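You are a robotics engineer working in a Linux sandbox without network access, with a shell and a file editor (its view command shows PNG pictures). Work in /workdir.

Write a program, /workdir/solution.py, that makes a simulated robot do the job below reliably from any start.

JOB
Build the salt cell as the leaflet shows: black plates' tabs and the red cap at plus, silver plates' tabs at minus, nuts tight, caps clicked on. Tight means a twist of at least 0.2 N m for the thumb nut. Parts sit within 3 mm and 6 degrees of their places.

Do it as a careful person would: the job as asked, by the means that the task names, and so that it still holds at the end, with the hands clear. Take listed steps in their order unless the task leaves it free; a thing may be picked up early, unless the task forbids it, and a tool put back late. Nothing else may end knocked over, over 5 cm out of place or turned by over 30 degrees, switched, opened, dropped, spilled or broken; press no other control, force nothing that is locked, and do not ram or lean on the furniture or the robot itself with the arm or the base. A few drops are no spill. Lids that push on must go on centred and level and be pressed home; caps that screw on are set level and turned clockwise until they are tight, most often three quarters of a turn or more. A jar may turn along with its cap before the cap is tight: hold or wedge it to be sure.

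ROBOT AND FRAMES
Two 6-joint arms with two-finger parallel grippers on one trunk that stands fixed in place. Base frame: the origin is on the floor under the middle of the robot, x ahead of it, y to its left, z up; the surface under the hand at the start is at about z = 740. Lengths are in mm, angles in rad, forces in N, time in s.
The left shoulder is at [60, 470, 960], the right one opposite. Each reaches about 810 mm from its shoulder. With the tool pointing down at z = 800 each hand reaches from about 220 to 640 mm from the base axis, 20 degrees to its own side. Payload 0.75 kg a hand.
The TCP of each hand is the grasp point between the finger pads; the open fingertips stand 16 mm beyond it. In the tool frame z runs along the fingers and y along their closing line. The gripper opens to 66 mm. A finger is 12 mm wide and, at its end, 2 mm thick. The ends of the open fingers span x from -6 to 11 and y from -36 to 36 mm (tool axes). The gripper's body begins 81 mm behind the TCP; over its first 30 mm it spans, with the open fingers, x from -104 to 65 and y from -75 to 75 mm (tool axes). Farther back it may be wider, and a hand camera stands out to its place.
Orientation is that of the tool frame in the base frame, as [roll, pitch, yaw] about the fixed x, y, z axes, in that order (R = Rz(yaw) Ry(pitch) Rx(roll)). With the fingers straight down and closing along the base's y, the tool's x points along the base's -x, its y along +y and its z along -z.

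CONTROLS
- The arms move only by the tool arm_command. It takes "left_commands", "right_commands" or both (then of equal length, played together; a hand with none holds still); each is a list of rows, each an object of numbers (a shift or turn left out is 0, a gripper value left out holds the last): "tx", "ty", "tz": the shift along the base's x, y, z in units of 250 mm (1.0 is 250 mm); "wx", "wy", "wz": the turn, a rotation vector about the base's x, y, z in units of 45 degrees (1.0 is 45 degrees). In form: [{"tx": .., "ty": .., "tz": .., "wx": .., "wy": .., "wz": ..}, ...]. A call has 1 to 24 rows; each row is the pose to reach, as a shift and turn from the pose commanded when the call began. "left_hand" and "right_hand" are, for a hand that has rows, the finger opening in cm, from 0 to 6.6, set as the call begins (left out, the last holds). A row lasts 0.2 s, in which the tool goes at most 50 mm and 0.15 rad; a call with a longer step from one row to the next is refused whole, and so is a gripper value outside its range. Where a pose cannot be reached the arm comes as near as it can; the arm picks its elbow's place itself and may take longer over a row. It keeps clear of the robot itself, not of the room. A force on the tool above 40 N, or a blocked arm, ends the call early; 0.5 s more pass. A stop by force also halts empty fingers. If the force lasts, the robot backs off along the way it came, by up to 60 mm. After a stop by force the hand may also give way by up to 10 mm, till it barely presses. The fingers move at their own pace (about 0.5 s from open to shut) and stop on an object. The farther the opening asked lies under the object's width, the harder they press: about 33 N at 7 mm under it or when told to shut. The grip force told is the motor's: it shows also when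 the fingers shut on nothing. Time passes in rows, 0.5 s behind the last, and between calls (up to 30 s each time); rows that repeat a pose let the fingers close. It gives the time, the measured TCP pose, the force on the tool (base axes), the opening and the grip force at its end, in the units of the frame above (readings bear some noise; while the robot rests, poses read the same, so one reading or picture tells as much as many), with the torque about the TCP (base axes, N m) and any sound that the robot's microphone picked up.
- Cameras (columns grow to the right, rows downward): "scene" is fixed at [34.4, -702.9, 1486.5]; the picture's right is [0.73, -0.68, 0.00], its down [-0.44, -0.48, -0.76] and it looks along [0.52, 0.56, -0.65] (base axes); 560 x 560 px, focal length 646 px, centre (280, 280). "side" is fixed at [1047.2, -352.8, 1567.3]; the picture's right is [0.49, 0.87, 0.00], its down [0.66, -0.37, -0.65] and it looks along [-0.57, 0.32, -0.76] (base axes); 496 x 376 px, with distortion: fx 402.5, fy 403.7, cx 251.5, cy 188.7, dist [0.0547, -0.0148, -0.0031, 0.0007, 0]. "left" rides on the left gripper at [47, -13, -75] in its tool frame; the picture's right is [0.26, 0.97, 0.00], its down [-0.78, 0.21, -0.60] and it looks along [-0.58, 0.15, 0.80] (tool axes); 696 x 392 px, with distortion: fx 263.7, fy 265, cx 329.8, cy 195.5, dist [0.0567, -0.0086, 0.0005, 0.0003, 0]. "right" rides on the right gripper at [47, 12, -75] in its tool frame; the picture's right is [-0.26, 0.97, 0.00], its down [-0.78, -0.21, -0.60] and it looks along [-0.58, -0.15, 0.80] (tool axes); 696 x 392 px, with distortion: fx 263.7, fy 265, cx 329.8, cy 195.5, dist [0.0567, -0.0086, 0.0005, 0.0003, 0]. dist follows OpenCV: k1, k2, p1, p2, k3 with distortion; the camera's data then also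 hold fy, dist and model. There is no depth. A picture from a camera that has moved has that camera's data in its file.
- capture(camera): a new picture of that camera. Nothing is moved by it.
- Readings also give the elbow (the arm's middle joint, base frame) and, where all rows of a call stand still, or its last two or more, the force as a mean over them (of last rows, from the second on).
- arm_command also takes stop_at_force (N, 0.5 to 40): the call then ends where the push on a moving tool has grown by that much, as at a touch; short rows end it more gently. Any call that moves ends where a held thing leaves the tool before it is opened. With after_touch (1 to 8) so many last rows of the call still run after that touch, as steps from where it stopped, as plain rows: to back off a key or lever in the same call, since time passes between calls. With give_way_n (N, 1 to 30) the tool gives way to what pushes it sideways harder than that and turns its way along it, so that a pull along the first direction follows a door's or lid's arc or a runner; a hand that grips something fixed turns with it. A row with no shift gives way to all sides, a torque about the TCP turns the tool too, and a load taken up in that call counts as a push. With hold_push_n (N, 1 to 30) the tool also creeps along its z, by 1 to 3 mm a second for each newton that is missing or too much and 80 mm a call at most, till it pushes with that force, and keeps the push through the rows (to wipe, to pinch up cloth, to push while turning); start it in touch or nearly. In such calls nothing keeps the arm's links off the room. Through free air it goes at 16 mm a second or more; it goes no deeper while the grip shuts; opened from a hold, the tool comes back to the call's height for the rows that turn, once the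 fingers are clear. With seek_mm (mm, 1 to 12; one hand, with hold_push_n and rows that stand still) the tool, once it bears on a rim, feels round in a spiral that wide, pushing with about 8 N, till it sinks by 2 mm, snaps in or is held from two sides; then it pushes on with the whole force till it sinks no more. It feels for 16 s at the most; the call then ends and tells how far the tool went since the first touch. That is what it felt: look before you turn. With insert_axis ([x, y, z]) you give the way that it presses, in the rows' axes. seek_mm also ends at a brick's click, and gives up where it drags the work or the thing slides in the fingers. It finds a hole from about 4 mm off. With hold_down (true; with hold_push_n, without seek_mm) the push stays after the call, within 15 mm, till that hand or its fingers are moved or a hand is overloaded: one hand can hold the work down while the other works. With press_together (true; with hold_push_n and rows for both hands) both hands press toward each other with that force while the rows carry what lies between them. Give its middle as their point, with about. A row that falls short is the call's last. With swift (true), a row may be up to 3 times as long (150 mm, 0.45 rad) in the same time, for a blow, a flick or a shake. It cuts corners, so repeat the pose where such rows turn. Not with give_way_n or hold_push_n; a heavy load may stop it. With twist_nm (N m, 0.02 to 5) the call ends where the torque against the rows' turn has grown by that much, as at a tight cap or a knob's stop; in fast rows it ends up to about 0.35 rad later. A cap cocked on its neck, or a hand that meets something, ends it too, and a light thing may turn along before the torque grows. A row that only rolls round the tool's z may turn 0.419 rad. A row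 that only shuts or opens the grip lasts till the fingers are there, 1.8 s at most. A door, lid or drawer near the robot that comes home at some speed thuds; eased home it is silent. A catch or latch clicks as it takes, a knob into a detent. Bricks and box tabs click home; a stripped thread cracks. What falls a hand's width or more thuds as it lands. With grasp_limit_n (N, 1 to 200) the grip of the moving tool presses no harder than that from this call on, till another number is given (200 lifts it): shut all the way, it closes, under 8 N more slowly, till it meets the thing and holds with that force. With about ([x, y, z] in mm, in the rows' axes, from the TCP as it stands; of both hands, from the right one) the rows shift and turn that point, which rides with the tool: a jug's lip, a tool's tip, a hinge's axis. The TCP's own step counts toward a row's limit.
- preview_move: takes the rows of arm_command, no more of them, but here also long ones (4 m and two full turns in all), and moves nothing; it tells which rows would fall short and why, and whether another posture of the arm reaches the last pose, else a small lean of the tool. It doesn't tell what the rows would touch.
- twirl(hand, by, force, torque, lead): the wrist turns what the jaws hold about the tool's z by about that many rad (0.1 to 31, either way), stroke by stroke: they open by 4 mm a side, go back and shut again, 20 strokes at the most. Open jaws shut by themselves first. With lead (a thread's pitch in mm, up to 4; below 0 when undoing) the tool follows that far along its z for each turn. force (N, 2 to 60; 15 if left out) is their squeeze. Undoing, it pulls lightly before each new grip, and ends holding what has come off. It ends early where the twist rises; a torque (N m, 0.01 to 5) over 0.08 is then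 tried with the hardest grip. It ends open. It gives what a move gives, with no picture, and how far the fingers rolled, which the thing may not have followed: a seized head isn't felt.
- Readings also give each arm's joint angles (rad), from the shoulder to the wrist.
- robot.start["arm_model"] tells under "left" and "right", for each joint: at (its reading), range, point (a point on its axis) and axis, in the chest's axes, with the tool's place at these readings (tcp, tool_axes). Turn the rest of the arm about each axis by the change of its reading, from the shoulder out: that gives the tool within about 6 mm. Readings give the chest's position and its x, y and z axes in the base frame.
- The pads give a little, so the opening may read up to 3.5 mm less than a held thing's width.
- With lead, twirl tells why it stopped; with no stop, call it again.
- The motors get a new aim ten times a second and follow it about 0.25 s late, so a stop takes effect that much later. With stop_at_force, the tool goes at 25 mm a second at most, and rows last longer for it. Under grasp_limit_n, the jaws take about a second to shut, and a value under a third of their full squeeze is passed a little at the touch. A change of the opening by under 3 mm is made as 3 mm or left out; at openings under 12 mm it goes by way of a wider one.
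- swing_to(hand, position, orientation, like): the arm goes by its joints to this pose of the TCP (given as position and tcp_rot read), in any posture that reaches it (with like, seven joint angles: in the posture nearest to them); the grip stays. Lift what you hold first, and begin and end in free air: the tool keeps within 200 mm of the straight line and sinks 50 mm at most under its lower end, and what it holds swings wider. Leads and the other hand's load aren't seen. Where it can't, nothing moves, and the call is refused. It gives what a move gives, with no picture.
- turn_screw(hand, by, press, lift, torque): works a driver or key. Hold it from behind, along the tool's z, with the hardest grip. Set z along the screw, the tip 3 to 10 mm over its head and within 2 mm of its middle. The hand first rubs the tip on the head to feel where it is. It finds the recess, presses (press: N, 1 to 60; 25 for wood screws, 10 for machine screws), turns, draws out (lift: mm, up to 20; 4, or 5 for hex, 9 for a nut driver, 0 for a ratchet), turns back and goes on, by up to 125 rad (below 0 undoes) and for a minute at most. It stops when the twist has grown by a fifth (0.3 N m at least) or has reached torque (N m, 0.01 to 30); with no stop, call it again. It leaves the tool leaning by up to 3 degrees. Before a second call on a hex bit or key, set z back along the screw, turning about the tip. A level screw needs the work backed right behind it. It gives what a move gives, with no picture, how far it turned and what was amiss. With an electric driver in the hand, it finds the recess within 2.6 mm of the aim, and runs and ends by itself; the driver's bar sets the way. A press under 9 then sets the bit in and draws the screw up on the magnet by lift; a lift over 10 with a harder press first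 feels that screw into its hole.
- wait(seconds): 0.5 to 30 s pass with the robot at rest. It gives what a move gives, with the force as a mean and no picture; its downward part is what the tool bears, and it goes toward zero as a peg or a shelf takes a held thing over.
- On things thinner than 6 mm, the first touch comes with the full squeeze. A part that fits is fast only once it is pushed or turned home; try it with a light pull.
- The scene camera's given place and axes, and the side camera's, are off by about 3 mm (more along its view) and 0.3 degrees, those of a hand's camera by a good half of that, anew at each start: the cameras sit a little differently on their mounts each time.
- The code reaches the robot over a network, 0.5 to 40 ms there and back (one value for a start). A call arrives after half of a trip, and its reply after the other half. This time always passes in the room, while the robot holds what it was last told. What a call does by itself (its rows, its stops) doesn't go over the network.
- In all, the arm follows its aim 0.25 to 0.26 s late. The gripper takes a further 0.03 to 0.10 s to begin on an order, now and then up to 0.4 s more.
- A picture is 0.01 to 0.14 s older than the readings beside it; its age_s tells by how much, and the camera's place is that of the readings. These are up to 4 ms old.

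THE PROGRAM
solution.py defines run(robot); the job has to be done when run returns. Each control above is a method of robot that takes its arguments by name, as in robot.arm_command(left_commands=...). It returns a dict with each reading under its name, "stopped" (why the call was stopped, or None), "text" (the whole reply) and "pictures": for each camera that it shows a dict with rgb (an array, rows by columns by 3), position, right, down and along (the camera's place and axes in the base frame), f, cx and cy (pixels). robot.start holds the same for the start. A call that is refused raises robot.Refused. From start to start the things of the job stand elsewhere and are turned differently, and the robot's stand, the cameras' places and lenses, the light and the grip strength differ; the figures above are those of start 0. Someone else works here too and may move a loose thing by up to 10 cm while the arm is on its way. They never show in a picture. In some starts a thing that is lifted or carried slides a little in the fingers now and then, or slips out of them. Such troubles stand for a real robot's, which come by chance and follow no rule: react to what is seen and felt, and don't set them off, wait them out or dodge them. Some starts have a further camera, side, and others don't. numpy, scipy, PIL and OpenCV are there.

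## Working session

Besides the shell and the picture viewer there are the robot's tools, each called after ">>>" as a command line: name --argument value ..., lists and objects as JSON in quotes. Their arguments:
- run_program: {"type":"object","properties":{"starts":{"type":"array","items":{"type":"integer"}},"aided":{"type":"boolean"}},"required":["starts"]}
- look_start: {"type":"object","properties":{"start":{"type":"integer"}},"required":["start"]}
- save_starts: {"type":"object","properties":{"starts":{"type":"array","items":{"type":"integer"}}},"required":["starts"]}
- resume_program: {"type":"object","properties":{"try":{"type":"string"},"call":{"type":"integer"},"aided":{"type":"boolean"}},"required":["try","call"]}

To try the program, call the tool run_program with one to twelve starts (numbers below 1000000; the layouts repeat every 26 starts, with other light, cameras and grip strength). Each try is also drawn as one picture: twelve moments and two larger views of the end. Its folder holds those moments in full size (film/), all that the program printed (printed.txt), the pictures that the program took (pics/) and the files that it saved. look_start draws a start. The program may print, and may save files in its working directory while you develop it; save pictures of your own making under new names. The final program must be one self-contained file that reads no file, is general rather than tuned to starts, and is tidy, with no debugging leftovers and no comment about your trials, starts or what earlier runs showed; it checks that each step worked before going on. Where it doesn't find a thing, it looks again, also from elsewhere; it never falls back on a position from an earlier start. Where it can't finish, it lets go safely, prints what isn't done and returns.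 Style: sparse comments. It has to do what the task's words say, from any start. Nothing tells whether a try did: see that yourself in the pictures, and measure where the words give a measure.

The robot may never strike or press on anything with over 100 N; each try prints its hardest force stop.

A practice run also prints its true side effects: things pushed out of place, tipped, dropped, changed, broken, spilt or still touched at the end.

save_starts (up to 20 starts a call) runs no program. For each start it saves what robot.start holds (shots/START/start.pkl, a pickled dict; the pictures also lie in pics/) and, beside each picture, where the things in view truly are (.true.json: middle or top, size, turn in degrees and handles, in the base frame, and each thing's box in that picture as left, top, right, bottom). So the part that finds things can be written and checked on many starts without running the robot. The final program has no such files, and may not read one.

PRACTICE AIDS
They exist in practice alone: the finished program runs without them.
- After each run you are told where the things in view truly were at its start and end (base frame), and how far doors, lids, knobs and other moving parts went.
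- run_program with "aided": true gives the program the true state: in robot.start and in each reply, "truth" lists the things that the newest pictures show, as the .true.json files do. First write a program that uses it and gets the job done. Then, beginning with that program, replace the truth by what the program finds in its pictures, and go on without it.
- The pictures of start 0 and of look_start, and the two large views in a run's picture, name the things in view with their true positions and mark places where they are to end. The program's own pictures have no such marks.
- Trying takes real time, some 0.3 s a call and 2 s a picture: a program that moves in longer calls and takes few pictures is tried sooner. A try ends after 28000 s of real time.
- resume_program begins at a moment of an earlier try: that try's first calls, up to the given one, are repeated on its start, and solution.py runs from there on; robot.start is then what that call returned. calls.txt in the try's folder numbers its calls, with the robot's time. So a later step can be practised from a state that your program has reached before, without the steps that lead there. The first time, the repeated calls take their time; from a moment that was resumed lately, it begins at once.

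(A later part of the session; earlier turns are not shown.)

```bash
cd /workdir/dev; cat src/f_find.py src/g_plan.py
```

```text
# ---------------------------------------------------------------- finding things

REACH = 745
ODD = 2.3
PROOF = 0.85  # the share of a part's edges that has to show; less for one that has fallen among others
STEP = 1.5
GRID = np.stack(np.meshgrid(np.arange(140, 880, STEP), np.arange(-820, 720, STEP), [TABLE], indexing='ij'), -1)[:, :, 0]
WITHIN_REACH = (np.hypot(GRID[..., 0] - 60, abs(GRID[..., 1]) - 470) < REACH) & (GRID[..., 0] > 215)
SPOTS = GRID[::14, ::14][WITHIN_REACH[::14, ::14]]
RACKED = ('black plate', 'silver plate', 'bar')
Find = namedtuple('Find', 'share pose')


@cache
def stencils(kind, yaw):
    """For each height of a kind's main colour: a filter that rewards its face and punishes what lies around it."""
    faces = [s for s in SHAPES[kind] if s.material == SHAPES[kind][0].material and s.edges]
    if 'cap' in kind:
        faces = [box('jet', (-CAP_RADIUS, CAP_RADIUS), (-CAP_LENGTH / 2, CAP_LENGTH / 2), (0, CAP_RADIUS))]
    half = int(max(norm(np.maximum(abs(s.lo), abs(s.hi))[:2]) for s in faces) / STEP) + 6
    spots = np.stack(np.meshgrid(*[np.arange(-half, half + 1) * STEP] * 2, [0], indexing='ij'), -1)[:, :, 0] @ rot_z(yaw)
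    gaps = [s.distance(spots + s.middle * UP) for s in faces]
    outside = np.min(gaps, 0)
    filters = []
    for top in sorted({s.hi[2] for s in faces}):
        gap = np.min([g for g, s in zip(gaps, faces) if s.hi[2] == top], 0)
        face, around = gap < 0, (outside > 1) & (gap < 7)
        hole = np.any([norm(spots[..., :2] - (x, y), axis=-1) < r - 0.5 for x, y, r in faces[0].holes] or [gap > 999], 0)
        face &= ~hole
        weights = face / face.sum() - around / around.sum()
        if kind == 'ring':
            weights = (weights + face / face.sum() - hole / hole.sum()) / 2
        filters.append((top, weights.astype(np.float32)))
    return filters


def candidates(view, kind, level):
    """Scores and poses at which the picture's colours look like this kind, the best first."""
    features = colour_features(view.image)
    yaws = [0] if kind in ('ring', 'nut') else np.arange(0, 180 if kind == 'bar' or 'cap' in kind else 360, 7.5) * DEG
    rows, columns = np.nonzero(norm(GRID - view.camera[:3, 3], axis=-1) < 520)
    window = np.s_[rows.min():rows.max(), columns.min():columns.max()]
    grid, maps, scores = GRID[window], {}, []
    for top, _ in stencils(kind, 0):
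        pixels = view.pixels(grid + (level - TABLE + top) * UP)
        seen = view.sample(features, pixels)
        like = seen @ [-1, 1, 1] if kind == 'ring' else np.exp(-strangeness(seen, SHAPES[kind][0].material) ** 2 / 8)
        maps[top] = (like * view.visible(pixels)).astype(np.float32)
    for yaw in yaws:
        scores.append(np.mean([cv2.filter2D(maps[top], -1, weights) for top, weights in stencils(kind, yaw)], 0))
    best, turn = np.max(scores, 0) * (WITHIN_REACH[window] & view.covers(grid)), np.argmax(scores, 0)
    peaks = np.argwhere((best == cv2.dilate(best, np.ones((11, 11)))) & (best > 0.25))
    peaks = sorted(map(tuple, peaks), key=lambda peak: -best[peak])
    return [(best[peak], resting(kind, *grid[peak][:2], yaws[turn[peak]], level)) for peak in peaks]


def in_rack(view, kind, pose):
    beside = [(side * (SHAPES[kind][0].hi[0] + gap), y, -4) for side in SIDES for gap in (4, 9) for y in range(-40, 41, 10)]
    return kind in RACKED and view.oddness(carry(pose, beside), 'wood') < 2.5


def settled(view, kind, pose, things):
    """Slides a find along the line of sight, down onto the first of these things or the table."""
    main = SHAPES[kind][0]
    middle, level = carry(pose, main.middle), TABLE + RACK_TOP * (kind in RACKED)
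    ray = middle - view.camera[:3, 3]
    shifts = np.outer(np.arange(TABLE + ROD_TOP, TABLE - 0.1, -0.5) - level, ray / ray[2])
    feet = middle * [1, 1, 0] + (level - 0.3) * UP + np.outer(np.linspace(-55, 55, 23) * (kind in RACKED), pose[:3, 1])
    borne = feet[0, 2] + shifts[:, 2] < TABLE
    for thing in things:
        local = carry(inv(thing.pose), feet + shifts[:, None])
        borne |= np.any([solid.distance(local) < 0 for solid in thing.solids], (0, 2))
    return shifted(pose, shifts[borne.argmax()])


def flip(kind):
    return frame(CAP_LENGTH * UP, rot_y(np.pi)) if 'cap' in kind else frame(R=rot_z(np.pi))


def faces_wrong_way(view, cap):
    """Whether a cap shows a dark hole in place of its crown, or none in place of its mouth."""
    facing = unit(view.camera[:3, 3] - cap.place) @ cap.pose[:3, 2]
    circle = np.array([rot_z(a)[0] for a in np.arange(12) * 30 * DEG])
    middles = np.array([(x, y, CAP_LENGTH * (facing > 0)) for x, y in product(np.arange(-3.5, 3.6, 0.5), repeat=2)])[:, None]
    hole, rim = (view.sample(view.image, view.pixels(carry(cap.pose, middles + radius * circle))).mean(-1) for radius in (1.5, 4.6))
    shade = np.min(hole.mean(1) / np.percentile(rim, 15, axis=1))
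    LOG('mouth', cap.kind, round(facing, 2), round(shade, 2))
    return shade < 0.64 if facing > 0.5 else shade > 0.85 and facing < -0.5


def try_way(view, kind, pose, others, play):
    """The share of a thing's edges that are found near a pose, and where they put it."""
    whole = len(view.model_edges([(SHAPES[kind], pose)], masked=False)[0])
    pose, sought, found = view.fit_alone(SHAPES[kind], pose, lying(kind, 2, 4) + play, others)
    return Find(found / max(sought, 0.95 * whole, 12), pose)


def try_out(view, kind, pose, others, play):
    ways = [pose, pose @ flip(kind)][:1 if kind in ('ring', 'nut', 'bar') else 2]
    return max((try_way(view, kind, way, others, play) for way in ways), key=lambda find: find.share)


def clearance(things, points):
    """How far each point lies beside the nearest of these things."""
    gaps = np.full(np.shape(points)[:-1], 99.0)
    for thing in things:
        middle = carry(thing.pose, (thing.low + thing.high) / 2)
        local = carry(inv(thing.pose), np.multiply(points, [1, 1, 0]) + middle * UP)
        gaps = np.minimum(gaps, box('wood', *zip(thing.low, thing.high)).distance(local))
    return gaps


class Scout:
    """Finds the things, and with them the arms' errors."""

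    def __init__(self, robot):
        self.robot, self.world = robot, World()
        self.hands = [Hand(robot, self.world, side) for side in ('right', 'left')]
        self.active, self.chance = self.hands[0], np.random.default_rng(0)
        self.interest = np.ones(len(SPOTS))  # how much another look at each spot is worth
        self.patience = np.ones(len(SPOTS))  # how much a doubtful find there adds to that
        self.proof = PROOF
        self.at_work = False

    def nearest(self, spot):
        return min(self.hands, key=lambda hand: norm(spot - hand.shoulder))

    def engage(self, hand):
        for other in self.hands:
            if other is not hand:
                other.park()
        self.active = hand
        return hand

    def missing(self, kind):
        return (1 if kind == 'cell' else PARTS[kind].count) - sum(thing.kind == kind for thing in self.world.things)

    def detect(self, hand, view, kind):
        """Adds the parts of a kind that show. One that has gone astray may lie on other things, a long one askew."""
        world, main = self.world, SHAPES[kind][0]
        play = spread([0, 0, 2.5], [3, 3, 0]) * (self.at_work and kind in RACKED)
        for score, pose in candidates(view, kind, TABLE + RACK_TOP * (kind in RACKED))[:4 + 2 * PARTS[kind].count]:
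            odd = view.oddness(carry(pose, np.linspace(main.lo, main.hi, 22)[3:-3]), main.material)
            bases = [thing for thing in world.things if thing.kind == 'jig' or self.at_work and thing.kind != kind]
            others = [thing for thing in world.things if thing not in bases]
            if self.at_work or not in_rack(view, kind, pose):
                pose = settled(view, kind, pose, bases)
            if self.missing(kind) and clearance(others, pose[:3, 3]) > main.hi[0] - 4 and odd < ODD:
                near = [thing for thing in world.things if clearance([thing], pose[:3, 3]) < 90]
                share, pose = try_out(view, kind, pose, near, play)
                DETECT(kind, score, share, pose, odd)
                if share > self.proof:
                    world.discover(kind, pose, lying(kind, 2.5, 2.5) + play, hand.camera)
                elif score > 0.42 or share > 0.6:
                    self.follow_up(pose, main.hi[1] + 25)

    def find_cell(self, hand, view):
        world = self.world
        for score, pose in candidates(view, 'cell', TABLE)[:2]:
            world.add('cell', pose, lying('cell', 0.5, 0.2), world.discover('jig', pose, lying('jig', 6, 4), hand.camera))
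            if world.observe(hand.camera, view, 0.8, 4):
                return
            world.things.clear()
            self.follow_up(pose, 120)

    def follow_up(self, pose, radius):
        around = norm(SPOTS - pose[:3, 3], axis=1) < radius
        self.interest += around * self.patience * 150 / max(around.sum(), 1)
        self.patience[around] *= 0.5

    def scan(self, vantage, kinds, least=0.55, tries=1):
        """Looks from a vantage, drops what isn't there and adds what is new. Tells whether known things fitted."""
        hand, world = vantage.hand, self.world
        self.engage(hand)
        hand.travel(vantage.pose, 66)
        view = hand.capture()
        self.interest *= np.where(view.covers(SPOTS), 0.3, 1)
        if not world.cell:
            return self.find_cell(hand, view)
        fitted = world.observe(hand.camera, view, least, tries)
        SCAN(self, hand, view, fitted)
        if fitted or tries == 1:
            for thing in world.things[2:]:
                if thing.kind in kinds and thing.carrier is None and thing.sought > 15 and thing.match < 0.3:
                    world.things.remove(thing)
            for kind in filter(self.missing, kinds):
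                self.detect(hand, view, kind)
        return fitted

    def search(self, kinds, views=25):
        """Looks about, from the most promising vantage each time, till none of these kinds is missing."""
        for number in range(views):
            if not any(map(self.missing, kinds)):
                return
            self.proof = PROOF - 0.01 * min(number, 10) * self.at_work
            options = []
            for spot in self.chance.choice(SPOTS, 14, p=self.interest ** 2 / (self.interest ** 2).sum()):
                for hand, roll in product({self.nearest(spot), self.nearest(spot + self.active.shoulder * [0, 0.3, 0])}, (0, -1.4, 1.4, -2.6, 2.6)):
                    cost, _, pose = hand.vantage(spot, roll)
                    gain = self.interest[hand.sample_view.covers(SPOTS, pose @ hand.camera.seat)].sum() + 1e-9
                    effort = 1 + cost / 8 + abs(hand.solve(pose) - hand.q).max() / 8 + (hand is not self.active)
                    options.append(Vantage(effort / gain, hand, pose))
            with suppress(Trouble):
                self.scan(min(options, key=cost_of), kinds)

    def need(self, kind):
        """The loose things of a kind, which are sought if none is known."""
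        if not self.world.loose(kind):
            self.interest += 0.05
            self.search([kind])
        if not self.world.loose(kind):
            raise Trouble(f'no {kind} is to be found')
        return self.world.loose(kind)

    def survey(self):
        self.interest = np.exp(-abs(SPOTS[:, 1]) / 200) * SPOTS[:, 0]
        self.search(['cell'])
        if not self.world.cell:
            raise Trouble('the cell is not to be found')
        self.interest = np.exp(-(SPOTS[:, 1] / 700) ** 2)
        for hand in self.hands:
            fits = 0
            for roll in (1.3, 0, 2.6, 0.7, 2.0, -1.0):
                if fits < 3:
                    vantage = hand.vantage(self.world.cell.place + [0, 20, 0], -roll * np.sign(hand.shoulder[1]))
                    fits += self.scan(vantage, PARTS, 0.75, 15)
            if fits < 2:
                raise Trouble(f'the {hand.side} camera does not make out the cell')
        self.search(PARTS)
        self.add_racks()
        self.at_work = True

    def add_racks(self):
        """A rack lies under each row of three."""
        racked = [thing for thing in self.world.things if thing.kind in RACKED and thing.place[2] > TABLE + 5]
        while racked:
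            row = [thing for thing in racked if norm(thing.place - racked[0].place) < 2.3 * RACK_PITCH]
            middle = np.mean([thing.place for thing in row], 0)
            self.world.add('rack', frame((*middle[:2], TABLE), row[0].pose[:3, :3]), lying('rack', 1, 1))
            racked = [thing for thing in racked if thing not in row]


# ---------------------------------------------------------------- choosing grips

PAD = np.concatenate([np.linspace(a, b, 150) for a, b in (
    ((-17.8, 0, -30), (-2.7, 0, 16.4)), ((-2.7, 0, 16.4), (9.3, 0, 16.4)), ((9.3, 0, 16.4), (17.2, 0, -30)))])
TILTS = {np.pi: (12, 20, 28, 35, 39, 42), 0: (0, 12, 22, 30, 36, 41, 45, 49)}  # with the camera on top, and underneath
Grip = namedtuple('Grip', 'cost seat tilt exact')
Leg = namedtuple('Leg', 'cost hand part turn seat berth', defaults=[None] * 5)


def twins(kind, pose):
    """The turns about the upright that leave a part as it is."""
    step = PARTS[kind].symmetry if abs(pose[2, 2]) > 0.7 else 360
    return [frame(R=rot_z(a * DEG)) for a in range(0, 360, step)]


@cache
def grips(kind, level):
    """The ways to hold a kind that rests at this height: pinched along its x, with the tool leaning along its y.

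    Only with the camera on top is the view good enough for exact work. A long part reaches farther when it is held
    near its end, and a plate also when the tool cants to one side.
    """
    facts, rest = PARTS[kind], resting(kind, 0, 0, 0, level)
    sides = (1,) if len(twins(kind, rest)) > 1 else (-1, 1) if 'cap' in kind else (1, -1)
    ends = (1, 1.17, 1.55) if facts.spot[1] else (1,)
    shallow, found = 'plate' in kind and level == TABLE, []
    for side, end, roll in product(sides, ends, TILTS):
        spot = carry(rest, np.multiply(facts.spot, [1, side * end, 1]))
        for tilt, cant in product(TILTS[roll], (0, -4.5, 4.5)):
            if cant and not ('plate' in kind and tilt > 35 and not shallow):
                continue
            R = rot_y(cant * DEG) @ pointing(side * np.pi / 2, tilt * DEG, roll)
            bite = min(facts.bite + abs(R[2, 1]) * facts.width / 2, max(spot[2] - TABLE - 0.3, 3.5))
            middle = PAD[np.nonzero(np.diff(PAD @ R[2] < (PAD @ R[2]).min() + bite))[0]].mean(0)
            cost = ((tilt - (10 if shallow else 33)) / 20) ** 2 + 2 * (end - 1) + 2 * bool(cant)
            found.append(Grip(cost, inv(frame(spot - R @ middle, R)) @ rest, tilt, (roll > 0) != ('cap' in kind) and not shallow))
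    return sorted(found, key=cost_of)


class Approach:
    """Tool poses to come down on from `rise` above. What they cost is worked out in full only when asked for."""

    def __init__(self, hand, poses, opening, rise, spare):
        self.hand, self.opening, self.spare = hand, opening, spare
        self.columns = [[shifted(pose, h * UP) for h in np.linspace(0, rise, int(rise / 30) + 2)] for pose in poses]
        self.costs = np.array([hand.strain(pose) for pose in poses])
        self.rolls = np.array([hand.solve(pose)[5] for pose in poses])
        self.settled = np.zeros(len(poses), bool)

    def settle(self, index):
        if not self.settled[index]:
            column = self.columns[index]
            gap = self.hand.room(column, self.opening, spare=self.spare).min()
            self.costs[index] = max(self.costs[index], self.hand.strain(column[-1]) - 2, np.inf if gap < 1 else 0)
            self.costs[index] += (max(8 - gap, 0) / 3) ** 2 + 3 * self.hand.nears_leaflet(column, self.opening)
            self.costs[index] += self.hand.dislike(column[0])
            self.settled[index] = True
        return self.costs[index]


class Errand:
    """Taking a kind of part to one of several berths."""

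    def __init__(self, kind, berths, rise=HOVER, spare=(), exact=False):
        self.kind, self.berths, self.rise, self.spare, self.exact = kind, berths, rise, list(spare), exact
        self.endings = {}

    def leg(self, hands, part, pose=None, spare=()):
        """The cheapest way to do it in one go, from where the part lies or from `pose`."""
        pose = part.pose if pose is None else pose
        turns, opening = twins(self.kind, pose), PARTS[self.kind].opening
        level = max(round(carry(pose, part.corners)[:, 2].min()), TABLE)
        best = Leg(np.inf)
        for hand in hands:
            if max(norm((place[:3, 3] - hand.shoulder)[:2]) for place in (pose, self.berths[0])) > REACH + 50:
                continue
            for grip in grips(self.kind, level):
                if grip.cost >= best.cost or self.exact and not grip.exact:
                    continue
                key = hand, grip.seat.round(3).tobytes()
                if key not in self.endings:
                    poses = [berth @ inv(grip.seat) for berth in self.berths]
                    self.endings[key] = Approach(hand, poses, opening, self.rise, self.spare + [part])
                end = self.endings[key]
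                if grip.cost + end.costs.min() >= best.cost:
                    continue
                start = Approach(hand, [pose @ turn @ inv(grip.seat) for turn in turns], opening, HOVER, [part, *spare])
                winding = 0.3 * abs(start.rolls[:, None] - end.rolls) + 0.1 * abs(start.rolls[:, None] - hand.q[5])
                while True:
                    costs = grip.cost + start.costs[:, None] + end.costs + winding
                    i, j = np.unravel_index(costs.argmin(), costs.shape)
                    if costs[i, j] >= best.cost:
                        break
                    if start.settled[i] and end.settled[j]:
                        best = Leg(costs[i, j], hand, part, turns[i], grip.seat, self.berths[j])
                    start.settle(i)
                    end.settle(j)
        return best


def free_places(hands, part, obstacles, movable=()):
    """Some well spread poses for a part on the table within these hands' reach, the most promising first.

    The first hand is the one that takes the part from there.
    """
    turns = twins(part.kind, resting(part.kind, 0, 0, 0, TABLE))
    poses = np.array([resting(part.kind, x, y, yaw * DEG, TABLE) for x in range(270, 520, 20)
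                      for y in range(-560, 400, 20) for yaw in range(0, 360 // len(turns), 15)])
    costs = norm(poses[:, :3, 3] - part.place, axis=1) / 500
    for hand, tilt in zip(hands, (39, 20)):
        seat = next(grip.seat for grip in grips(part.kind, TABLE + 10) if grip.tilt == tilt)
        wrists = np.array([carry(turn @ inv(seat), -HAND * UP) for turn in turns])
        wrists = wrists @ poses[:, :3, :3].transpose(0, 2, 1) + poses[:, None, :3, 3]
        stretch = np.maximum(abs(norm(wrists - hand.shoulder, axis=-1) - 400) - 110, 0) / 35
        costs += (stretch ** 2 + (np.maximum(PLINTH.hi[0] + 40 - wrists[..., 0], 0) / 12) ** 2).min(1)
    poses, costs = poses[costs < 25], costs[costs < 25]
    rim = shell(*zip(part.low, part.high), 16) @ poses[:, :3, :3].transpose(0, 2, 1) + poses[:, None, :3, 3]
    gaps = clearance(obstacles, rim).min(1)
    costs += np.where(gaps < 10, np.inf, (np.maximum(45 - gaps, 0) / 22) ** 2)
    costs += [len(in_the_way(pose, movable)) for pose in poses]
    places = []
    while len(places) < 30 and (costs < np.inf).any():
        places.append(poses[costs.argmin()])
        costs[norm((poses - places[-1])[:, :3, [0, 3]] * [90, 1], axis=(1, 2)) < 38] = np.inf
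    return places


def in_the_way(site, parts):
    """The parts that lie where a plate is to be passed on, or where the hand comes down behind it."""
    return [part for part in parts
            if SHAPES['site'][0].distance((part.place - site[:3, 3]) @ site[:3, :3] * [1, 1, 0]) < part.high[0] + 3]
```

```bash
cd /workdir/dev; cat src/h_task.py
```

```text
# ---------------------------------------------------------------- handling parts

FAIR = 5  # for a leg that costs less than this, no better one is sought
SMALL = ('ring', 'nut', 'red cap', 'black cap')
Relay = namedtuple('Relay', 'cost part place', defaults=[None] * 2)
Choice = namedtuple('Choice', 'cost what')


class Fitter(Scout):
    """Picks parts up and puts them down."""

    def __init__(self, robot):
        super().__init__(robot)
        self.site = []  # the room that is kept free around the bar while plates are passed on

    def reach_for(self, leg):
        """Brings the open fingers down around a part, after a look at it."""
        hand, part = leg.hand, leg.part

        def over(height):
            return shifted(part.pose @ leg.turn @ inv(leg.seat), height * UP)

        hand.travel(over(HOVER), PARTS[part.kind].opening)
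        for _ in range(3):
            view = hand.look()
            if part.match < 0.5:
                raise Lost(part, 'is not where it was')
            if 'cap' in part.kind and faces_wrong_way(view, part):
                self.world.put(part, part.pose @ flip(part.kind), lying(part.kind, 2, 4))
                raise Trouble(f'the {part.kind} lies the other way round')
            if norm(twist_between(hand.pose, over(HOVER))[:2]) < 6:
                break
            hand.go(over(HOVER))
        hand.move([hand.solve(over(height)) for height in (22, 14, 9, 5, 1)], touch=True)
        short = (hand.pose - over(0))[2, 3]
        if short > 1.7:
            hand.move([hand.solve(over(1 - 0.6 * min(short, 6)))], touch=True)
        LOG('down', round(short, 1), twist_between(over(0), hand.pose)[:3])
        if norm((hand.pose - over(0))[:3, 3]) > 6:
            hand.go(over(HOVER))
            raise Trouble(f'the hand does not get down to the {part.kind}')

    def pick(self, leg):
        hand, part, facts = self.engage(leg.hand), leg.part, PARTS[leg.part.kind]
        with hand.trying(part.pose @ leg.turn @ inv(leg.seat)):
            self.reach_for(leg)
            hand.grip(0)
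            if abs(hand.opening - facts.width) > 4:
                hand.grip(facts.opening)
                hand.go(shifted(hand.pose, HOVER * UP))
                raise Lost(part, 'was missed')
        seat = inv(hand.pose) @ part.pose @ leg.turn
        R = rot_of(np.cross(seat[:3, 0], leg.seat[:3, 0])) @ seat[:3, :3]
        spot = carry(inv(leg.seat), [0, 0, 12])
        spot[0] = 0
        self.world.put(part, hand.pose @ frame(carry(seat, spot) * [1, 0, 1] - R @ spot, R),
                       spread(1, np.multiply(1.5, facts.play)), hand)
        hand.go(shifted(hand.pose, HOVER * UP), step=16)

    def release(self, hand, rest, doubt, carrier=None):
        part = hand.load
        hand.grip(PARTS[part.kind].opening)
        self.world.put(part, rest, doubt, carrier)

    def set_down(self, leg):
        hand, part = leg.hand, leg.part

        def over(height):
            return shifted(leg.berth @ inv(part.seat), height * UP)

        hand.travel(over(HOVER))
        hand.look()
        hand.move([hand.solve(over(height)) for height in (22, 14, 9, 5, 2)], touch=True)
        slip = twist_between(leg.berth, part.pose) * [1, 1, 0, 0, 0, 1]
        self.release(hand, twisted(leg.berth, slip), lying(part.kind, 2.0, 2.0))
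        hand.go(shifted(hand.pose, HOVER * UP), step=16)
        hand.look()

    def shift(self, part, place, spare=()):
        berths = [place @ turn for turn in twins(part.kind, place)]
        leg = Errand(part.kind, berths, spare=spare).leg(self.hands, part)
        if leg.cost < np.inf:
            self.pick(leg)
            self.set_down(leg)
        return leg.cost < np.inf

    def obstacles(self, *but):
        return [thing for thing in self.world.things + self.site if thing not in but]

    def clear_away(self, part):
        """Moves a part to a free place nearby."""
        places = free_places([self.nearest(part.place)], part, self.obstacles(part))
        if not any(self.shift(part, place) for place in places[:8]):
            self.drag(part)

    def drag(self, part):
        """Sets one fingertip into the hole of a part that is beyond a pinch, and draws it nearer."""
        hand = self.engage(self.nearest(part.place))
        tips = np.array([(x, side * 34.1, 16) for x in FINGER_TIP[:2, 0] for side in SIDES])
        holes = [(x, y, 0) for x, y, _ in part.solids[0].holes] or [part.high * UP / 2]
        hole = min(holes, key=lambda hole: norm(carry(part.pose, hole) - hand.shoulder))
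        top = carry(part.pose, part.corners)[:, 2].max()
        rim, obstacles = shell(*zip(part.low, part.high), 8), [thing for thing in self.obstacles(part) if thing.kind != 'rack']

        def over(R, height, by=0):
            hook = carry(part.pose, hole) * [1, 1, 0] + top * UP
            return frame(hook + by + height * UP - R @ tips[np.argmin(tips @ R[2])], R)

        def drawn(by):
            """A long part swings about its far end."""
            if len(holes) == 1:
                return shifted(part.pose, by)
            hook, pivot = carry(part.pose, np.outer([1, -1.3], hole))
            return frame(hook + by, rot_z(heading(hook + by - pivot) - heading(hook - pivot))) @ shifted(part.pose, -hook)

        turns = [pointing(heading(part.place - hand.shoulder) + aside * DEG, tilt * DEG, roll * DEG)
                 for aside, tilt, roll in product(range(-30, 36, 5), range(32, 60, 3), range(10, 360, 20))]
        starts = Approach(hand, [over(R, -2) for R in turns], 66, 20, [part])
        for index in np.argsort(starts.costs)[:600]:
            starts.settle(index)
        ways = [50 * rot_z(a * DEG)[0] for a in range(0, 360, 15)] if len(holes) == 1 else np.outer((-22, 22), part.pose[:3, 0])
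        best = Choice(np.inf, None)
        for way in ways:
            gain = norm(part.place - hand.shoulder) - norm(part.place + way - hand.shoulder)
            gaps = [clearance(obstacles, carry(drawn(way * share), rim)).min() for share in (0, 0.5, 1)]
            if (gain > 5 or gaps[0] < 10) and gaps[1] > min(gaps[0], 9) and gaps[2] > 9:
                for index in np.argsort(np.where(starts.settled, starts.costs, np.inf))[:10]:
                    later = Approach(hand, [over(turns[index], -2, way * k / 4) for k in (1, 2, 3, 4)], 66, 20, [part])
                    cost = starts.settle(index) + max(map(later.settle, range(4))) - gain / 10 - min(gaps[2], 40) / 10
                    best = min(best, Choice(cost, (turns[index], way)), key=cost_of)
        if best.cost == np.inf:
            raise Trouble(f'a {part.kind} is out of reach')
        R, way = best.what
        LOG('drag', way, best.cost, hand.solve(over(R, 0)), hand.room([over(R, -2, way * k) for k in (0, .5, 1)], 66, spare=[part]))
        with hand.trying(over(R, -2)):
            hand.travel(over(R, 20), 66)
            hand.look()
            if part.sought > 15 and part.match < 0.5:
                raise Lost(part, 'is not where it was')
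        hand.move([hand.solve(over(R, height)) for height in (14, 9, 5, 2, -1, -4)], touch=True)
        hand.move([hand.solve(over(R, -4, way * share)) for share in np.linspace(0, 1, 12)[1:]], touch=True)
        moved = (hand.pose - over(R, 0))[:3, 3] * [1, 1, 0]
        hand.go(shifted(hand.pose, 22 * UP), step=8)
        self.world.put(part, drawn(moved), lying(part.kind, 4, 5))
        hand.look()
        LOG('dragged', moved, part.match)
        if part.match < 0.5:
            raise Lost(part, 'did not come along')

    def relay(self, errand, part):
        """The best place to set a part down on its way. A plate, hard to pinch on the table, is laid on the bar."""
        small = [thing for kind in SMALL for thing in self.world.loose(kind)] * ('plate' in part.kind)
        spare = small + self.need('bar') if 'plate' in part.kind else []
        if 'plate' in part.kind:
            bar = spare[-1]
            places = [bar.pose @ turn for turn in twins('bar', bar.pose) if bar.place[2] < TABLE + 5]
            places += free_places(self.hands, part, self.obstacles(*spare, *self.site), small)
            places = [shifted(place, bar.high * UP) for place in places]
        else:
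            hands = [self.nearest(errand.berths[0][:3, 3]), self.nearest(part.place)]
            places = free_places(hands, part, self.obstacles(part))
        found = []
        for place in places:
            cost = errand.leg(self.hands, part, place, spare).cost + len(in_the_way(place, small))
            if cost < np.inf:
                berths = [place @ turn for turn in twins(part.kind, place)]
                cost += Errand(part.kind, berths, spare=spare).leg(self.hands, part).cost
            if cost < np.inf:
                found.append(Relay(cost + 4 * ('plate' in part.kind and not self.bar_under(place)), part, place))
                if len(found) > 7 or found[-1].cost < FAIR:
                    break
        return min(found, key=cost_of, default=Relay(np.inf))

    def bar_under(self, place):
        bar, = self.world.loose('bar')
        return norm(bar.place + bar.high * UP - place[:3, 3]) < 8 and abs(bar.pose[:3, 0] @ place[:3, 0]) > 0.99

    def pass_on(self, part, place):
        bar = self.world.loose('bar') * ('plate' in part.kind)
        if bar:
            self.site = [Thing('site', place)]
            for other in in_the_way(place, [thing for kind in SMALL for thing in self.world.loose(kind)]):
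                self.clear_away(other)
            if not self.bar_under(place) and not self.shift(bar[0], shifted(place, -bar[0].high * UP)):
                raise Trouble('the bar cannot be laid under the plate')
            place = shifted(place, (bar[0].place - place[:3, 3]) * [1, 1, 0])
        if not self.shift(part, place, bar):
            raise Trouble(f'the {part.kind} cannot be passed on')

    def fetch(self, errand):
        """Gets a part into a grip that suits the errand, by way of the table if need be."""
        for number in range(4):
            parts = sorted(self.need(errand.kind), key=lambda part: norm(part.place - self.hands[0].shoulder))
            direct, relay = Leg(np.inf), Relay(np.inf)
            for part in parts:
                if direct.cost > FAIR:
                    direct = min(direct, errand.leg(self.hands, part), key=cost_of)
            for part in parts:
                if direct.cost > FAIR and relay.cost == np.inf:
                    relay = self.relay(errand, part)
            if direct.cost < relay.cost + 2 + 5 * number:
                self.pick(direct)
                return direct
            if relay.cost < np.inf:
                self.pass_on(relay.part, relay.place)
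            else:
                self.drag(parts[0])
        raise Trouble(f'no way was found to take a {errand.kind}')

    def put_aside(self, hand):
        part = hand.load
        for place in free_places([hand], part, self.obstacles(part)):
            berths = [place @ turn for turn in twins(part.kind, place)]
            ending = Approach(hand, [berth @ inv(part.seat) for berth in berths], PARTS[part.kind].opening, HOVER, [part])
            best = ending.costs.argmin()
            if ending.settle(best) < 12:
                return self.set_down(Leg(0, hand, part, berth=berths[best]))
        raise Trouble(f'there is no place for the {part.kind}')

    def recover(self, trouble):
        """Empties the hand and looks for what has gone astray."""
        if isinstance(trouble, Lost) and trouble.part in self.world.things:
            self.world.things.remove(trouble.part)
            self.interest = np.exp(-norm(SPOTS - trouble.part.place, axis=1) / 90)
            self.patience[:] = 1
            self.search([trouble.part.kind], 12)
        elif self.active.load:
            self.put_aside(self.active)

    def persist(self, action, *arguments):
        """Does something, and begins it anew after a trouble."""
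        trouble = None
        for _ in range(12):
            try:
                if trouble:
                    self.recover(trouble)
                return action(*arguments)
            except Trouble as new:
                LOG('TROUBLE', new)
                trouble = new
        raise trouble
```

```bash
cd /workdir/dev; cat src/i_build.py; cat devlib.py devrun.py xh2.py xf.py xp.py off.py
```

```text
# ---------------------------------------------------------------- the job

NOSE = 2 * DEG  # a plate comes down with its near hole first
STACK_TOP = BOSS_TOP + 50
NUT_TURNS, PITCH = 5.5, 1.0
TIGHT, PIECES = 0.2, 6
LOOSE_FITS = RACKED + ('ring',)
BEHIND = box('wood', (0, 300), (-100, 145), (-20, 20))


def steps():
    """The leaflet's steps: each part's kind and its place in the cell's frame."""
    layers, level = [], BOSS_TOP
    for kind in ('black plate', 'silver plate') * 2:
        layers += [(kind, (0, 0, level))] + [('ring', (0, side * ROD_Y, level + 2)) for side in (1, -1)]
        level += 10
    layers += [('black plate', (0, 0, level)), ('bar', (0, 0, level + 2))]
    layers += [('nut', (0, side * ROD_Y, STACK_TOP)) for side in (1, -1)]
    return layers + [('red cap', (POST_X, POST_Y, HEAD_TOP)), ('black cap', (-POST_X, POST_Y, HEAD_TOP))]


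class Builder(Fitter):
    def errand(self, kind, place, top):
        cell = self.world.cell
        berths = [cell.pose @ frame(place) @ turn for turn in twins(kind, frame())]
        below = [thing for thing in self.world.things if thing.carrier is cell and thing.kind in LOOSE_FITS]
        return Errand(kind, berths, top - place[2] + 25, below * (kind in LOOSE_FITS), exact=True)

    def thread(self, leg, berth, top):
        """Pokes at the tips till the held part's holes take them. Gives the tool's pose for a height over the tips."""
        hand, part, cell = leg.hand, leg.part, self.world.cell
        holes = np.array([(x, y, 0) for x, y, _ in part.solids[0].holes] or [0 * UP])
        tips = carry(berth, holes) * [1, 1, 0] + top * UP
        aside = np.zeros(3)

        def over(height, nose=0.0):
            lean = frame(holes[0], rot_x(nose * (len(holes) > 1))) @ frame(-holes[0])
            return cell.pose @ shifted(berth, aside + (top - berth[2, 3] + height) * UP) @ lean @ inv(part.seat)

        def offsets():
            return carry(inv(cell.pose) @ part.pose, holes) - tips

        hand.travel(over(22, NOSE))
        hand.look()
        for attempt in range(12):
            if attempt % 4 == 0:
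                hand.go(over(10, NOSE), step=13)
                hand.look()
            hand.move([hand.solve(over(height, NOSE)) for height in (11, 7, 4, 1, -2, -5, -8)[attempt % 4 == 0:]], touch=True)
            felt = offsets()
            self.world.blur(cell, lying('cell', 0.3, 0.1))
            hand.look()
            seen = offsets()
            LOG('poke', attempt, felt.ravel(), seen.ravel(), aside[:2], round(part.match, 2))
            miss, tried = seen[:, :2].mean(0), aside[:2].copy()
            if np.all(seen[:, 2] < [-3.7, -1.8][:len(holes)]) and np.all(norm(seen[:, :2], axis=1) < 3):
                if part.kind not in LOOSE_FITS:
                    return over
                aside[:2] = miss
                hand.go(over(seen[0, 2] - 9, NOSE), step=4, touch=True)
                LOG('on', offsets().ravel())
                if offsets()[0, 2] < seen[0, 2] - 4.5:
                    return over
            aside[:2] = tried - 0.4 * np.clip(miss, -3, 3)
            hand.go(over(8, NOSE), step=10)
        if 'cap' in part.kind:
            part.seat = part.seat @ flip(part.kind)
        raise Trouble(f'the {part.kind} does not go on')

    def lower(self, hand, over, level):
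        """Lowers a part along the rods in short stages, as far as it will go."""
        def height():
            return hand.load.place[2] - self.world.cell.place[2] - ROD_TOP

        floor = level + 2 - ROD_TOP
        for _ in range(5):
            before = height()
            if before > floor + 4:
                hand.go(over(max(before - 18, floor)), step=9, touch=True)
                LOG('low', carry(inv(self.world.cell.pose), hand.load.place))
                if height() > max(before - 5, floor + 4):
                    hand.look()

    def confirm(self, hand, part):
        """Whether a part shows in its place, from here or from above."""
        for roll in (None, 0, -1.3, 1.3):
            if roll is not None:
                hand.travel(hand.vantage(part.place, roll, 200).pose, 66)
            hand.look()
            LOG('confirm', part.kind, part.sought, round(part.match, 2), part.seat[:3, 3])
            if part.match > 0.55:
                return True
        return False

    def lay(self, kind, place):
        top = POST_TOP if 'cap' in kind else ROD_TOP
        leg = self.fetch(self.errand(kind, place, top))
        hand, part, cell = leg.hand, leg.part, self.world.cell
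        berth = inv(cell.pose) @ leg.berth
        try:
            with hand.trying(leg.berth @ inv(leg.seat)):
                over = self.thread(leg, berth, top)
            if kind in LOOSE_FITS:
                self.lower(hand, over, place[2])
        except Lost:
            if norm(carry(inv(cell.pose), part.place)[:2] - place[:2]) > 5:
                raise
        clear = shifted(hand.pose, (cell.place[2] + top + 15 - part.place[2]) * UP)
        rest = shifted(berth, {'nut': NUT_TURNS * PITCH, 'red cap': 1, 'black cap': 1}.get(kind, 0) * UP)
        self.release(hand, cell.pose @ rest, spread([0.5, 0.5, 0.4], [0.1, 0.1, 0.4]), cell)
        self.world.blur(cell, lying('cell', 0.3, 0.1))
        hand.go(clear)
        if not self.confirm(hand, part):
            raise Lost(part, 'is not in its place')
        return leg

    def come_down(self, hand, pose, opening):
        """Brings a hand down to a tool pose that is given in the cell's frame."""
        cell = self.world.cell
        self.engage(hand).travel(shifted(cell.pose @ pose, 25 * UP), opening)
        hand.look()
        hand.go(cell.pose @ pose, step=7, touch=opening == 0)

    def let_go(self, hand, opening):
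        hand.follow([hand.q], opening, pause=2, touch=True)
        hand.go(shifted(hand.pose, 25 * UP))
        self.world.blur(self.world.cell, lying('cell', 0.3, 0.1))
        hand.look()

    def over_crown(self, cap):
        """The best hand, and tool pose in the cell's frame, to set the shut fingertips on a cap."""
        cell, best = self.world.cell, Vantage(np.inf, None, None)
        crown, edges = carry(cap.pose, (CAP_LENGTH - 1) * UP), FINGER_TIP[:2] * [1, 0, 1]
        for hand in self.hands:
            turns = [pointing(heading(crown - hand.shoulder) + aside * DEG, tilt * DEG, roll)
                     for aside, tilt, roll in product((0, -20, 20), range(10, 70, 5), TILTS)]
            poses = [frame(crown - R @ edges[np.argmin(edges @ R[2])], R) for R in turns]
            approach = Approach(hand, poses, 0, 25, [cap])
            for index, pose in enumerate(poses):
                cost = approach.settle(index) + 3 * (1 + pose[2, 2])
                best = min(best, Vantage(cost, hand, inv(cell.pose) @ pose), key=cost_of)
        return best

    def snap_on(self, leg):
        """Pushes a cap straight down, harder each time, till it clicks: on its crown, or else in a pinch."""
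        cap, opening = leg.part, PARTS[leg.part.kind].opening
        pinch = Vantage(0, leg.hand, cap.seat @ inv(leg.seat))
        for pinching in (False, True):
            cost, hand, pose = pinch if pinching else self.over_crown(cap)
            if cost == np.inf or self.clicked():
                continue
            LOG('cap', hand.side, cost, np.arccos(-pose[2, 2]) / DEG, pose[2, 0])
            with hand.trying(self.world.cell.pose @ pose):
                self.come_down(hand, pose, opening * pinching)
                hand.grip(0)
                rest, lever, stopped = hand.aim, forward(hand.q)[1][2], None
                for force in range(5, 38, 4):
                    if not stopped and not self.clicked():
                        stopped = hand.send([rest - force * lever / hand.STIFFNESS] * 3)
                        LOG('press', force, FORCE(hand), hand.heard, (hand.tool(hand.joints(hand.reply)) - self.world.cell.pose @ pose)[:3, 3])
                hand.arrive(stopped or hand.send([rest] * 2))
                self.world.blur(cap, spread([0, 0, 1], 0))
                self.let_go(hand, opening)
                LOG('snapped', cap.seat[:3, 3], cap.match)
        if not self.clicked():
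            raise Trouble(f'the {cap.kind} has not clicked')

    def clicked(self):
        return any('snap' in hand.heard for hand in self.hands)

    def sweep(self, nut, hand):
        """The longest arc of tool poses, in the cell's frame, on which a hand can turn a nut clockwise."""
        cell = self.world.cell
        axis, best = cell.pose @ frame((*nut.seat[:2, 3], STACK_TOP + 2)), []
        for grip in grips('nut', TABLE + STACK_TOP):
            poses = [axis @ frame(R=rot_z(-a * DEG)) @ inv(grip.seat) for a in range(0, 540, 3)]
            arc = []
            for pose, gap in zip(poses, hand.room(poses, PARTS['nut'].opening, spare=[nut])):
                if gap < 3 or hand.strain(pose) > 5 or hand.nears_leaflet([pose], 66):
                    arc = []
                elif arc and abs(hand.solve(pose) - hand.solve(arc[-1])).max() > 0.15:
                    arc = [pose]
                else:
                    arc = arc + [pose]
                if len(best) < len(arc) <= 55:
                    best = arc
        return inv(cell.pose) @ np.reshape(best, (-1, 4, 4))

    def stroke(self, hand, poses):
        """Turns the shut fingers along tool poses and brings them back open. Gives the twist after each piece of the way.

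        Pads that cam off the nut end the stroke early.
        """
        path, twists = [hand.solve(self.world.cell.pose @ pose) for pose in poses], []
        for piece in np.array_split(path[1:], PIECES):
            stopped = hand.follow(piece, 0, pause=0 if twists else 3, touch=True)
            if stopped or hand.opening < PARTS['nut'].width - 5:
                self.let_go(hand, PARTS['nut'].opening)
                self.persist(self.come_down, hand, poses[0], PARTS['nut'].opening)
                return twists
            twists.append(-hand.pose[:3, 2] @ hand.reply[hand.side + '_ft_torque'] / abs(hand.pose[2, 2]))
        hand.follow(path[-2::-1], 36, pause=2)
        return twists

    def tighten(self, nut):
        """Turns a nut till the twist has stood well above that of its free run. The pads slip before the thread is at risk."""
        hand, arc = max(((hand, self.sweep(nut, hand)) for hand in self.hands), key=lambda pair: len(pair[1]))
        if len(arc) < 11:
            raise Trouble('there is no room to turn the nut')
        share, free, excess = (len(arc) - 1) * 3 / 360, [], 0
        marks = np.linspace(0, len(arc) - 1, max(int(len(arc) / 2.5) + 2, PIECES + 1))
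        poses = [twisted(arc[int(k)], k % 1 * twist_between(arc[int(k)], arc[int(np.ceil(k))])) for k in marks]
        self.persist(self.come_down, hand, poses[0], PARTS['nut'].opening)
        for number in range(int(2.5 * NUT_TURNS / share)):
            twists = self.stroke(hand, poses)
            if len(free) > 2 and nut.seat[2, 3] < STACK_TOP + 2 * PITCH:
                rises = np.full(PIECES, 1.5 * TIGHT if twists else 0)
                rises[:len(twists)] = twists - np.median(free, 0)[:len(twists)]
                excess = max(excess + rises.mean() - TIGHT / 2, 0)
                LOG('stroke', number, rises, len(twists), round(excess, 2), nut.seat[2, 3].round(1), round(nut.match, 2), TRUTH(self, nut))
            else:
                LOG('free', number, np.array(twists), nut.seat[2, 3].round(1))
            if excess > 1.5 * TIGHT:
                return self.let_go(hand, PARTS['nut'].opening)
            if not excess and len(twists) == PIECES:
                free.append(twists)
            nut.seat[2, 3] = max(nut.seat[2, 3] - share * PITCH, STACK_TOP - 0.5)
            if number % 3 == 0:
                self.world.blur(nut, spread([0, 0, 0.4], 0))
                self.world.blur(self.world.cell, lying('cell', 0.3, 0.1))
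                hand.look()
        self.let_go(hand, PARTS['nut'].opening)
        raise Trouble('the nut does not get tight')

    def clear_behind(self):
        """Brings forward the small parts that the stack would hide from the hands."""
        for _ in range(12):
            small = [part for kind in SMALL for part in self.world.loose(kind)]
            hidden = [part for part in small if BEHIND.distance(carry(inv(self.world.cell.pose), part.place)) < 0]
            if hidden:
                self.clear_away(min(hidden, key=lambda part: norm(part.place - self.nearest(part.place).shoulder)))

    def fit(self, kind, place):
        for hand in self.hands:
            hand.heard = ''
        leg = self.persist(self.lay, kind, place)
        if kind == 'nut':
            self.tighten(leg.part)
        elif 'cap' in kind:
            self.persist(self.snap_on, leg)

    def withdraw(self):
        """Puts down what is held and takes the hands out of the way."""
        with suppress(Trouble):
            if self.active.load:
                self.put_aside(self.active)
        for hand in self.hands:
            with suppress(Trouble):
                hand.park()


def run(robot):
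    builder, left = Builder(robot), steps()
    try:
        builder.persist(builder.survey)
        with suppress(Trouble):
            builder.persist(builder.clear_behind)
        while left:
            builder.fit(*left[0])
            left.pop(0)
    except Trouble as trouble:
        print(f'Stopped, since {trouble}. Not done: ' + ', '.join(kind for kind, _ in left))
    builder.withdraw()

import pickle, time
np.set_printoptions(precision=2,suppress=True,linewidth=170)
KIND={'anode plate':'black plate','cathode plate':'silver plate','clamp bar':'bar','spacer ring':'ring','thumb nut':'nut'}
def tpose(t):
    y=t['yaw']*DEG;c=np.array(t['centre'],float);c[2]=t['foot_top_z'][0]
    if 'plate' in t['name']:
        R=rot_z(y+np.pi/2);return frame(c-R[:,1]*10.9,R)
    return frame(c,rot_z(y-np.pi/2))
def draw(v,bodies,s=1.5,box=None):
    im=cv2.resize((v.rgb*np.where(v.free>0,1,.7)[...,None]).astype(np.uint8),None,fx=s,fy=s,interpolation=cv2.INTER_CUBIC)
    pts,px,n,g,m,o=v.model_edges(bodies)
    if len(px):
        off,w=v.picture_edges(px,n,m,np.full(len(px),3.));ok=(w*np.exp(-.5*off**2)).max(1)>.2
        for p,k in zip(px,ok): cv2.circle(im,tuple(np.round((p+.5)*s-.5).astype(int)),1,(0,255,0) if k else (255,0,255),-1)
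    if box is not None: im=im[int(box[1]*s):int(box[3]*s),int(box[0]*s):int(box[2]*s)]
    return im
def bodies_of(w): return [(t.solids,t.pose) for t in w.things]
def tw(t): return np.r_[t[:3],t[3:]/DEG]
def LOG(*a): print('   ',*a)
DETS=[]
def DETECT(kind,score,share,pose,odd=0): DETS.append((kind,score,share,pose,odd))
def SCAN(*a): pass
def SNAP(*a): pass

class Spy:
    def __init__(s,rb): s.rb=rb;s.start=rb.start;s.Refused=rb.Refused;s.log=[];s.n=0;s.truth=None
    def arm_command(s,**k):
        r=s.rb.arm_command(**k);s.n+=1;s.last=r
        if r['stopped']: print('  STOP',s.n,r['stopped'])
        for key in r:
            if 'reach' in key or 'sound' in key or 'heard' in key or 'micro' in key: print('  ',s.n,key,r[key])
        return r
    def capture(s,camera):
        r=s.rb.capture(camera=camera);s.n+=1;s.pic=r['pictures'][camera];s.truth=r.get('truth');return r
    def __getattr__(s,k): return getattr(s.rb,k)
NPIC=[0]
def snap(v,w,tag,s=1.5):
    NPIC[0]+=1
    cv2.imwrite('d%03d_%s.jpg'%(NPIC[0],tag),draw(v,bodies_of(w),s)[...,::-1],[1,92])
SNAP=snap
def raw(rb,cam,tag):
    NPIC[0]+=1;p=rb.capture(camera=cam)['pictures'][cam]
    cv2.imwrite('d%03d_%s.png'%(NPIC[0],tag),np.asarray(p['rgb'])[...,::-1]);return p
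def keep(name,w,*more):
    A=[m for m in w.members if isinstance(m,Arm)];R=[a.robot for a in A]
    for a in A: v=a.sample_view;a.lens=(*v.focal,*v.centre,v.lens)
    st=dict(doubt=w.doubt,members=[{k:(getattr(v,'side',getattr(v,'kind',None)) if k=='carrier' else {kk:vv for kk,vv in v.items() if kk not in('truth','pictures')} if k=='reply' else v) for k,v in m.__dict__.items() if k not in('robot','world','camera','solids','sample_view')} for m in w.members],things=[w.members.index(t) for t in w.things],more=more)
    pickle.dump(st,open(name+'.pkl','wb'))
def restore(path,rb):
    st=pickle.load(open(path,'rb'));w=World();w.doubt=st['doubt'];arms={}
    for d in st['members']:
        if 'side' in d:
            m=Hand.__new__(Hand);m.__dict__.update(d);m.robot,m.world,m.heard,m.shunned=rb,w,'',[];m.whites=d.get('whites') or [d['white']]*3;m.white=np.mean(m.whites,0);m.unsure=.5;arms[m.side]=m
        else:
            m=Thing(d['kind'],d['seat']);m.slots=d['slots'];m.carrier=d['carrier']
        w.members.append(m)
    for m in w.members:
        if isinstance(m,Thing):
            m.carrier=arms.get(m.carrier) if m.carrier not in('cell','jig') else [t for t in w.members if getattr(t,'kind','')==m.carrier][-1]
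            if m.kind in arms: arms[m.kind].camera=m
    w.things=[w.members[i] for i in st['things']]
    for a in arms.values():
        if a.side+'_joint angles' in rb.start: a.reply=rb.start;a.arrive()
        a.sample_view=View(dict(zip(('f','fy','cx','cy','dist'),a.lens),rgb=np.zeros((392,696,3))),a.camera.pose,a.camera.seat,66) if hasattr(a,'lens') else None
    return w,arms
def resume(path,rb):
    w,arms=restore(path,rb);b=Builder.__new__(Builder);b.robot,b.world,b.hands,b.site=rb,w,[arms['right'],arms['left']],[]
    b.active=b.hands[0];b.chance=np.random.default_rng(0);b.interest=np.ones(len(SPOTS));b.patience=np.ones(len(SPOTS));b.at_work=True;b.proof=PROOF;return b

def near(w,kind,xy): return min((t for t in w.things if t.kind==kind),key=lambda t:norm(t.place[:2]-xy))
def pinch(R,height,clear=0.3):
    up=R.T@UP;tips=np.array([[-1.7,0,16.4],[8.5,0,16.4]]);low=tips[np.argmin(tips@up)]
    return low+up*(height-clear)
def F(a): return np.array(a.reply[a.side+'_contact_force'])
def servo(a,goal,tol=.6,n=6,tag='',look=True):
    for i in range(n):
        if look: v=a.look()
        G=goal();e=twist_between(a.pose,G);print('  ',tag,i,tw(e),F(a))
        if norm(e[:2])<tol and abs(e[2])<2: break
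        a.follow([a.solve(G)])
    return v if look else None
def truth_of(rb,name,xy):
    ts=[t for t in rb.truth or [] if name in t['name']]
    if ts: t=min(ts,key=lambda t:norm(np.array(t['centre'][:2])-xy));return {k:t[k] for k in t if k not in('box','name','size')}
def FORCE(a): return F(a)
def TRUTH(b,t):
    x=truth_of(b.robot,'nut',t.place[:2]);return x and x['yaw']
_run=run
def run(robot):
    global LOG
    rb=Spy(robot);out=open('log.txt','w');B=[];t0=time.time()
    def LOG(*a):
        print('%4d %4.0f p%d'%(rb.n,getattr(rb,'last',{'t':0})['t'],NPIC[0]),*a,file=out,flush=True)
        if a[0]=='TROUBLE': print(rb.n,*a)
    ob=World.observe;cp=Arm.capture;last=[None]
    def capture(h):
        if last[0]: snap(*last[0],'v',1)
        v=cp(h);last[0]=(v,h.world);return v
    def observe(w,c,v,*a):
        r=ob(w,c,v,*a);last[0]=None
        if getattr(v,'done',0): NPIC[0]-=1
        v.done=1;snap(v,w,'v',1);return r
    World.observe=observe;Arm.capture=capture
    pk=Fitter.pick
    def pick(b,leg):
        P=leg.part.pose@leg.turn@inv(leg.seat)
        LOG('PICK',leg.hand.side,leg.part.kind,leg.part.place.round(),'->',leg.berth[:3,3].round(),'cost %.1f tilt %.0f %s'%(leg.cost,np.arccos(-P[2,2])/DEG,'top' if P[2,0]>.01 else 'under'))
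        pk(b,leg);LOG('held',leg.hand.opening,tw(twist_between(leg.seat,leg.part.seat)))
    Fitter.pick=pick
    sv=Scout.survey
    def survey(b):
        sv(b);B.append(b);keep('cal',b.world);LOG('survey',b.world.cell.place,[k for k in PARTS if b.missing(k)])
    Scout.survey=survey
    ps=Fitter.recover
    def recover(b,t): keep('tr%d'%rb.n,b.world);ps(b,t)
    Fitter.recover=recover
    global DETECT
    def DETECT(kind,score,share,pose,odd=0):
        if share>.6: LOG('det',kind,'%.2f %.2f'%(score,share),pose[:3,3].round())
    _run(rb)
    print('real %.0f cpu %.0f pics %d'%(time.time()-t0,time.process_time(),NPIC[0]))
def steps():
    return [('black plate',(0,0,BOSS_TOP)),('silver plate',(0,0,BOSS_TOP+2)),('black plate',(0,0,BOSS_TOP+4))]
_pk=Fitter.pick
SLIPS=[]
def _pick(b,leg):
    _pk(b,leg)
    h=leg.hand;part=leg.part
    if 'plate' in part.kind:
        s=part.seat.copy();h.look();LOG('inhand',part.match,tw(twist_between(s,part.seat)))
_tv=Hand.travel
def _travel(h,goal,opening=None):
    part=h.load
    if part and 'plate' in part.kind and SLIPS[-1:]!=[CUR[0]]:
        path=h.route(goal,h.opening)
        for k,q in enumerate(path or []):
            c=carry(h.tool(q)@part.seat,part.corners)
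            if k>2 and clearance([t for t in h.world.things if t is not part],c).min()>(10,-30)[CUR[0]%2] and c[:,2].min()<900:
                SLIPS.append(CUR[0]);h.follow(path[:k+1]);LOG('DROP',part.place.round());h.grip(60);h.grip(0);h.move([h.q])
    _tv(h,goal,opening)
CUR=[0]
_fit=Builder.fit
def fit(b,kind,place):
    _fit(b,kind,place);CUR[0]+=1
Builder.fit=fit;Hand.travel=_travel;Fitter.pick=_pick
Builder.clear_behind=lambda b:None
from eng import *
import eng,sys,time
exec(open('/workdir/dev/devrun.py').read())
class RB: start={}
def load(path): return resume(path,RB())
```

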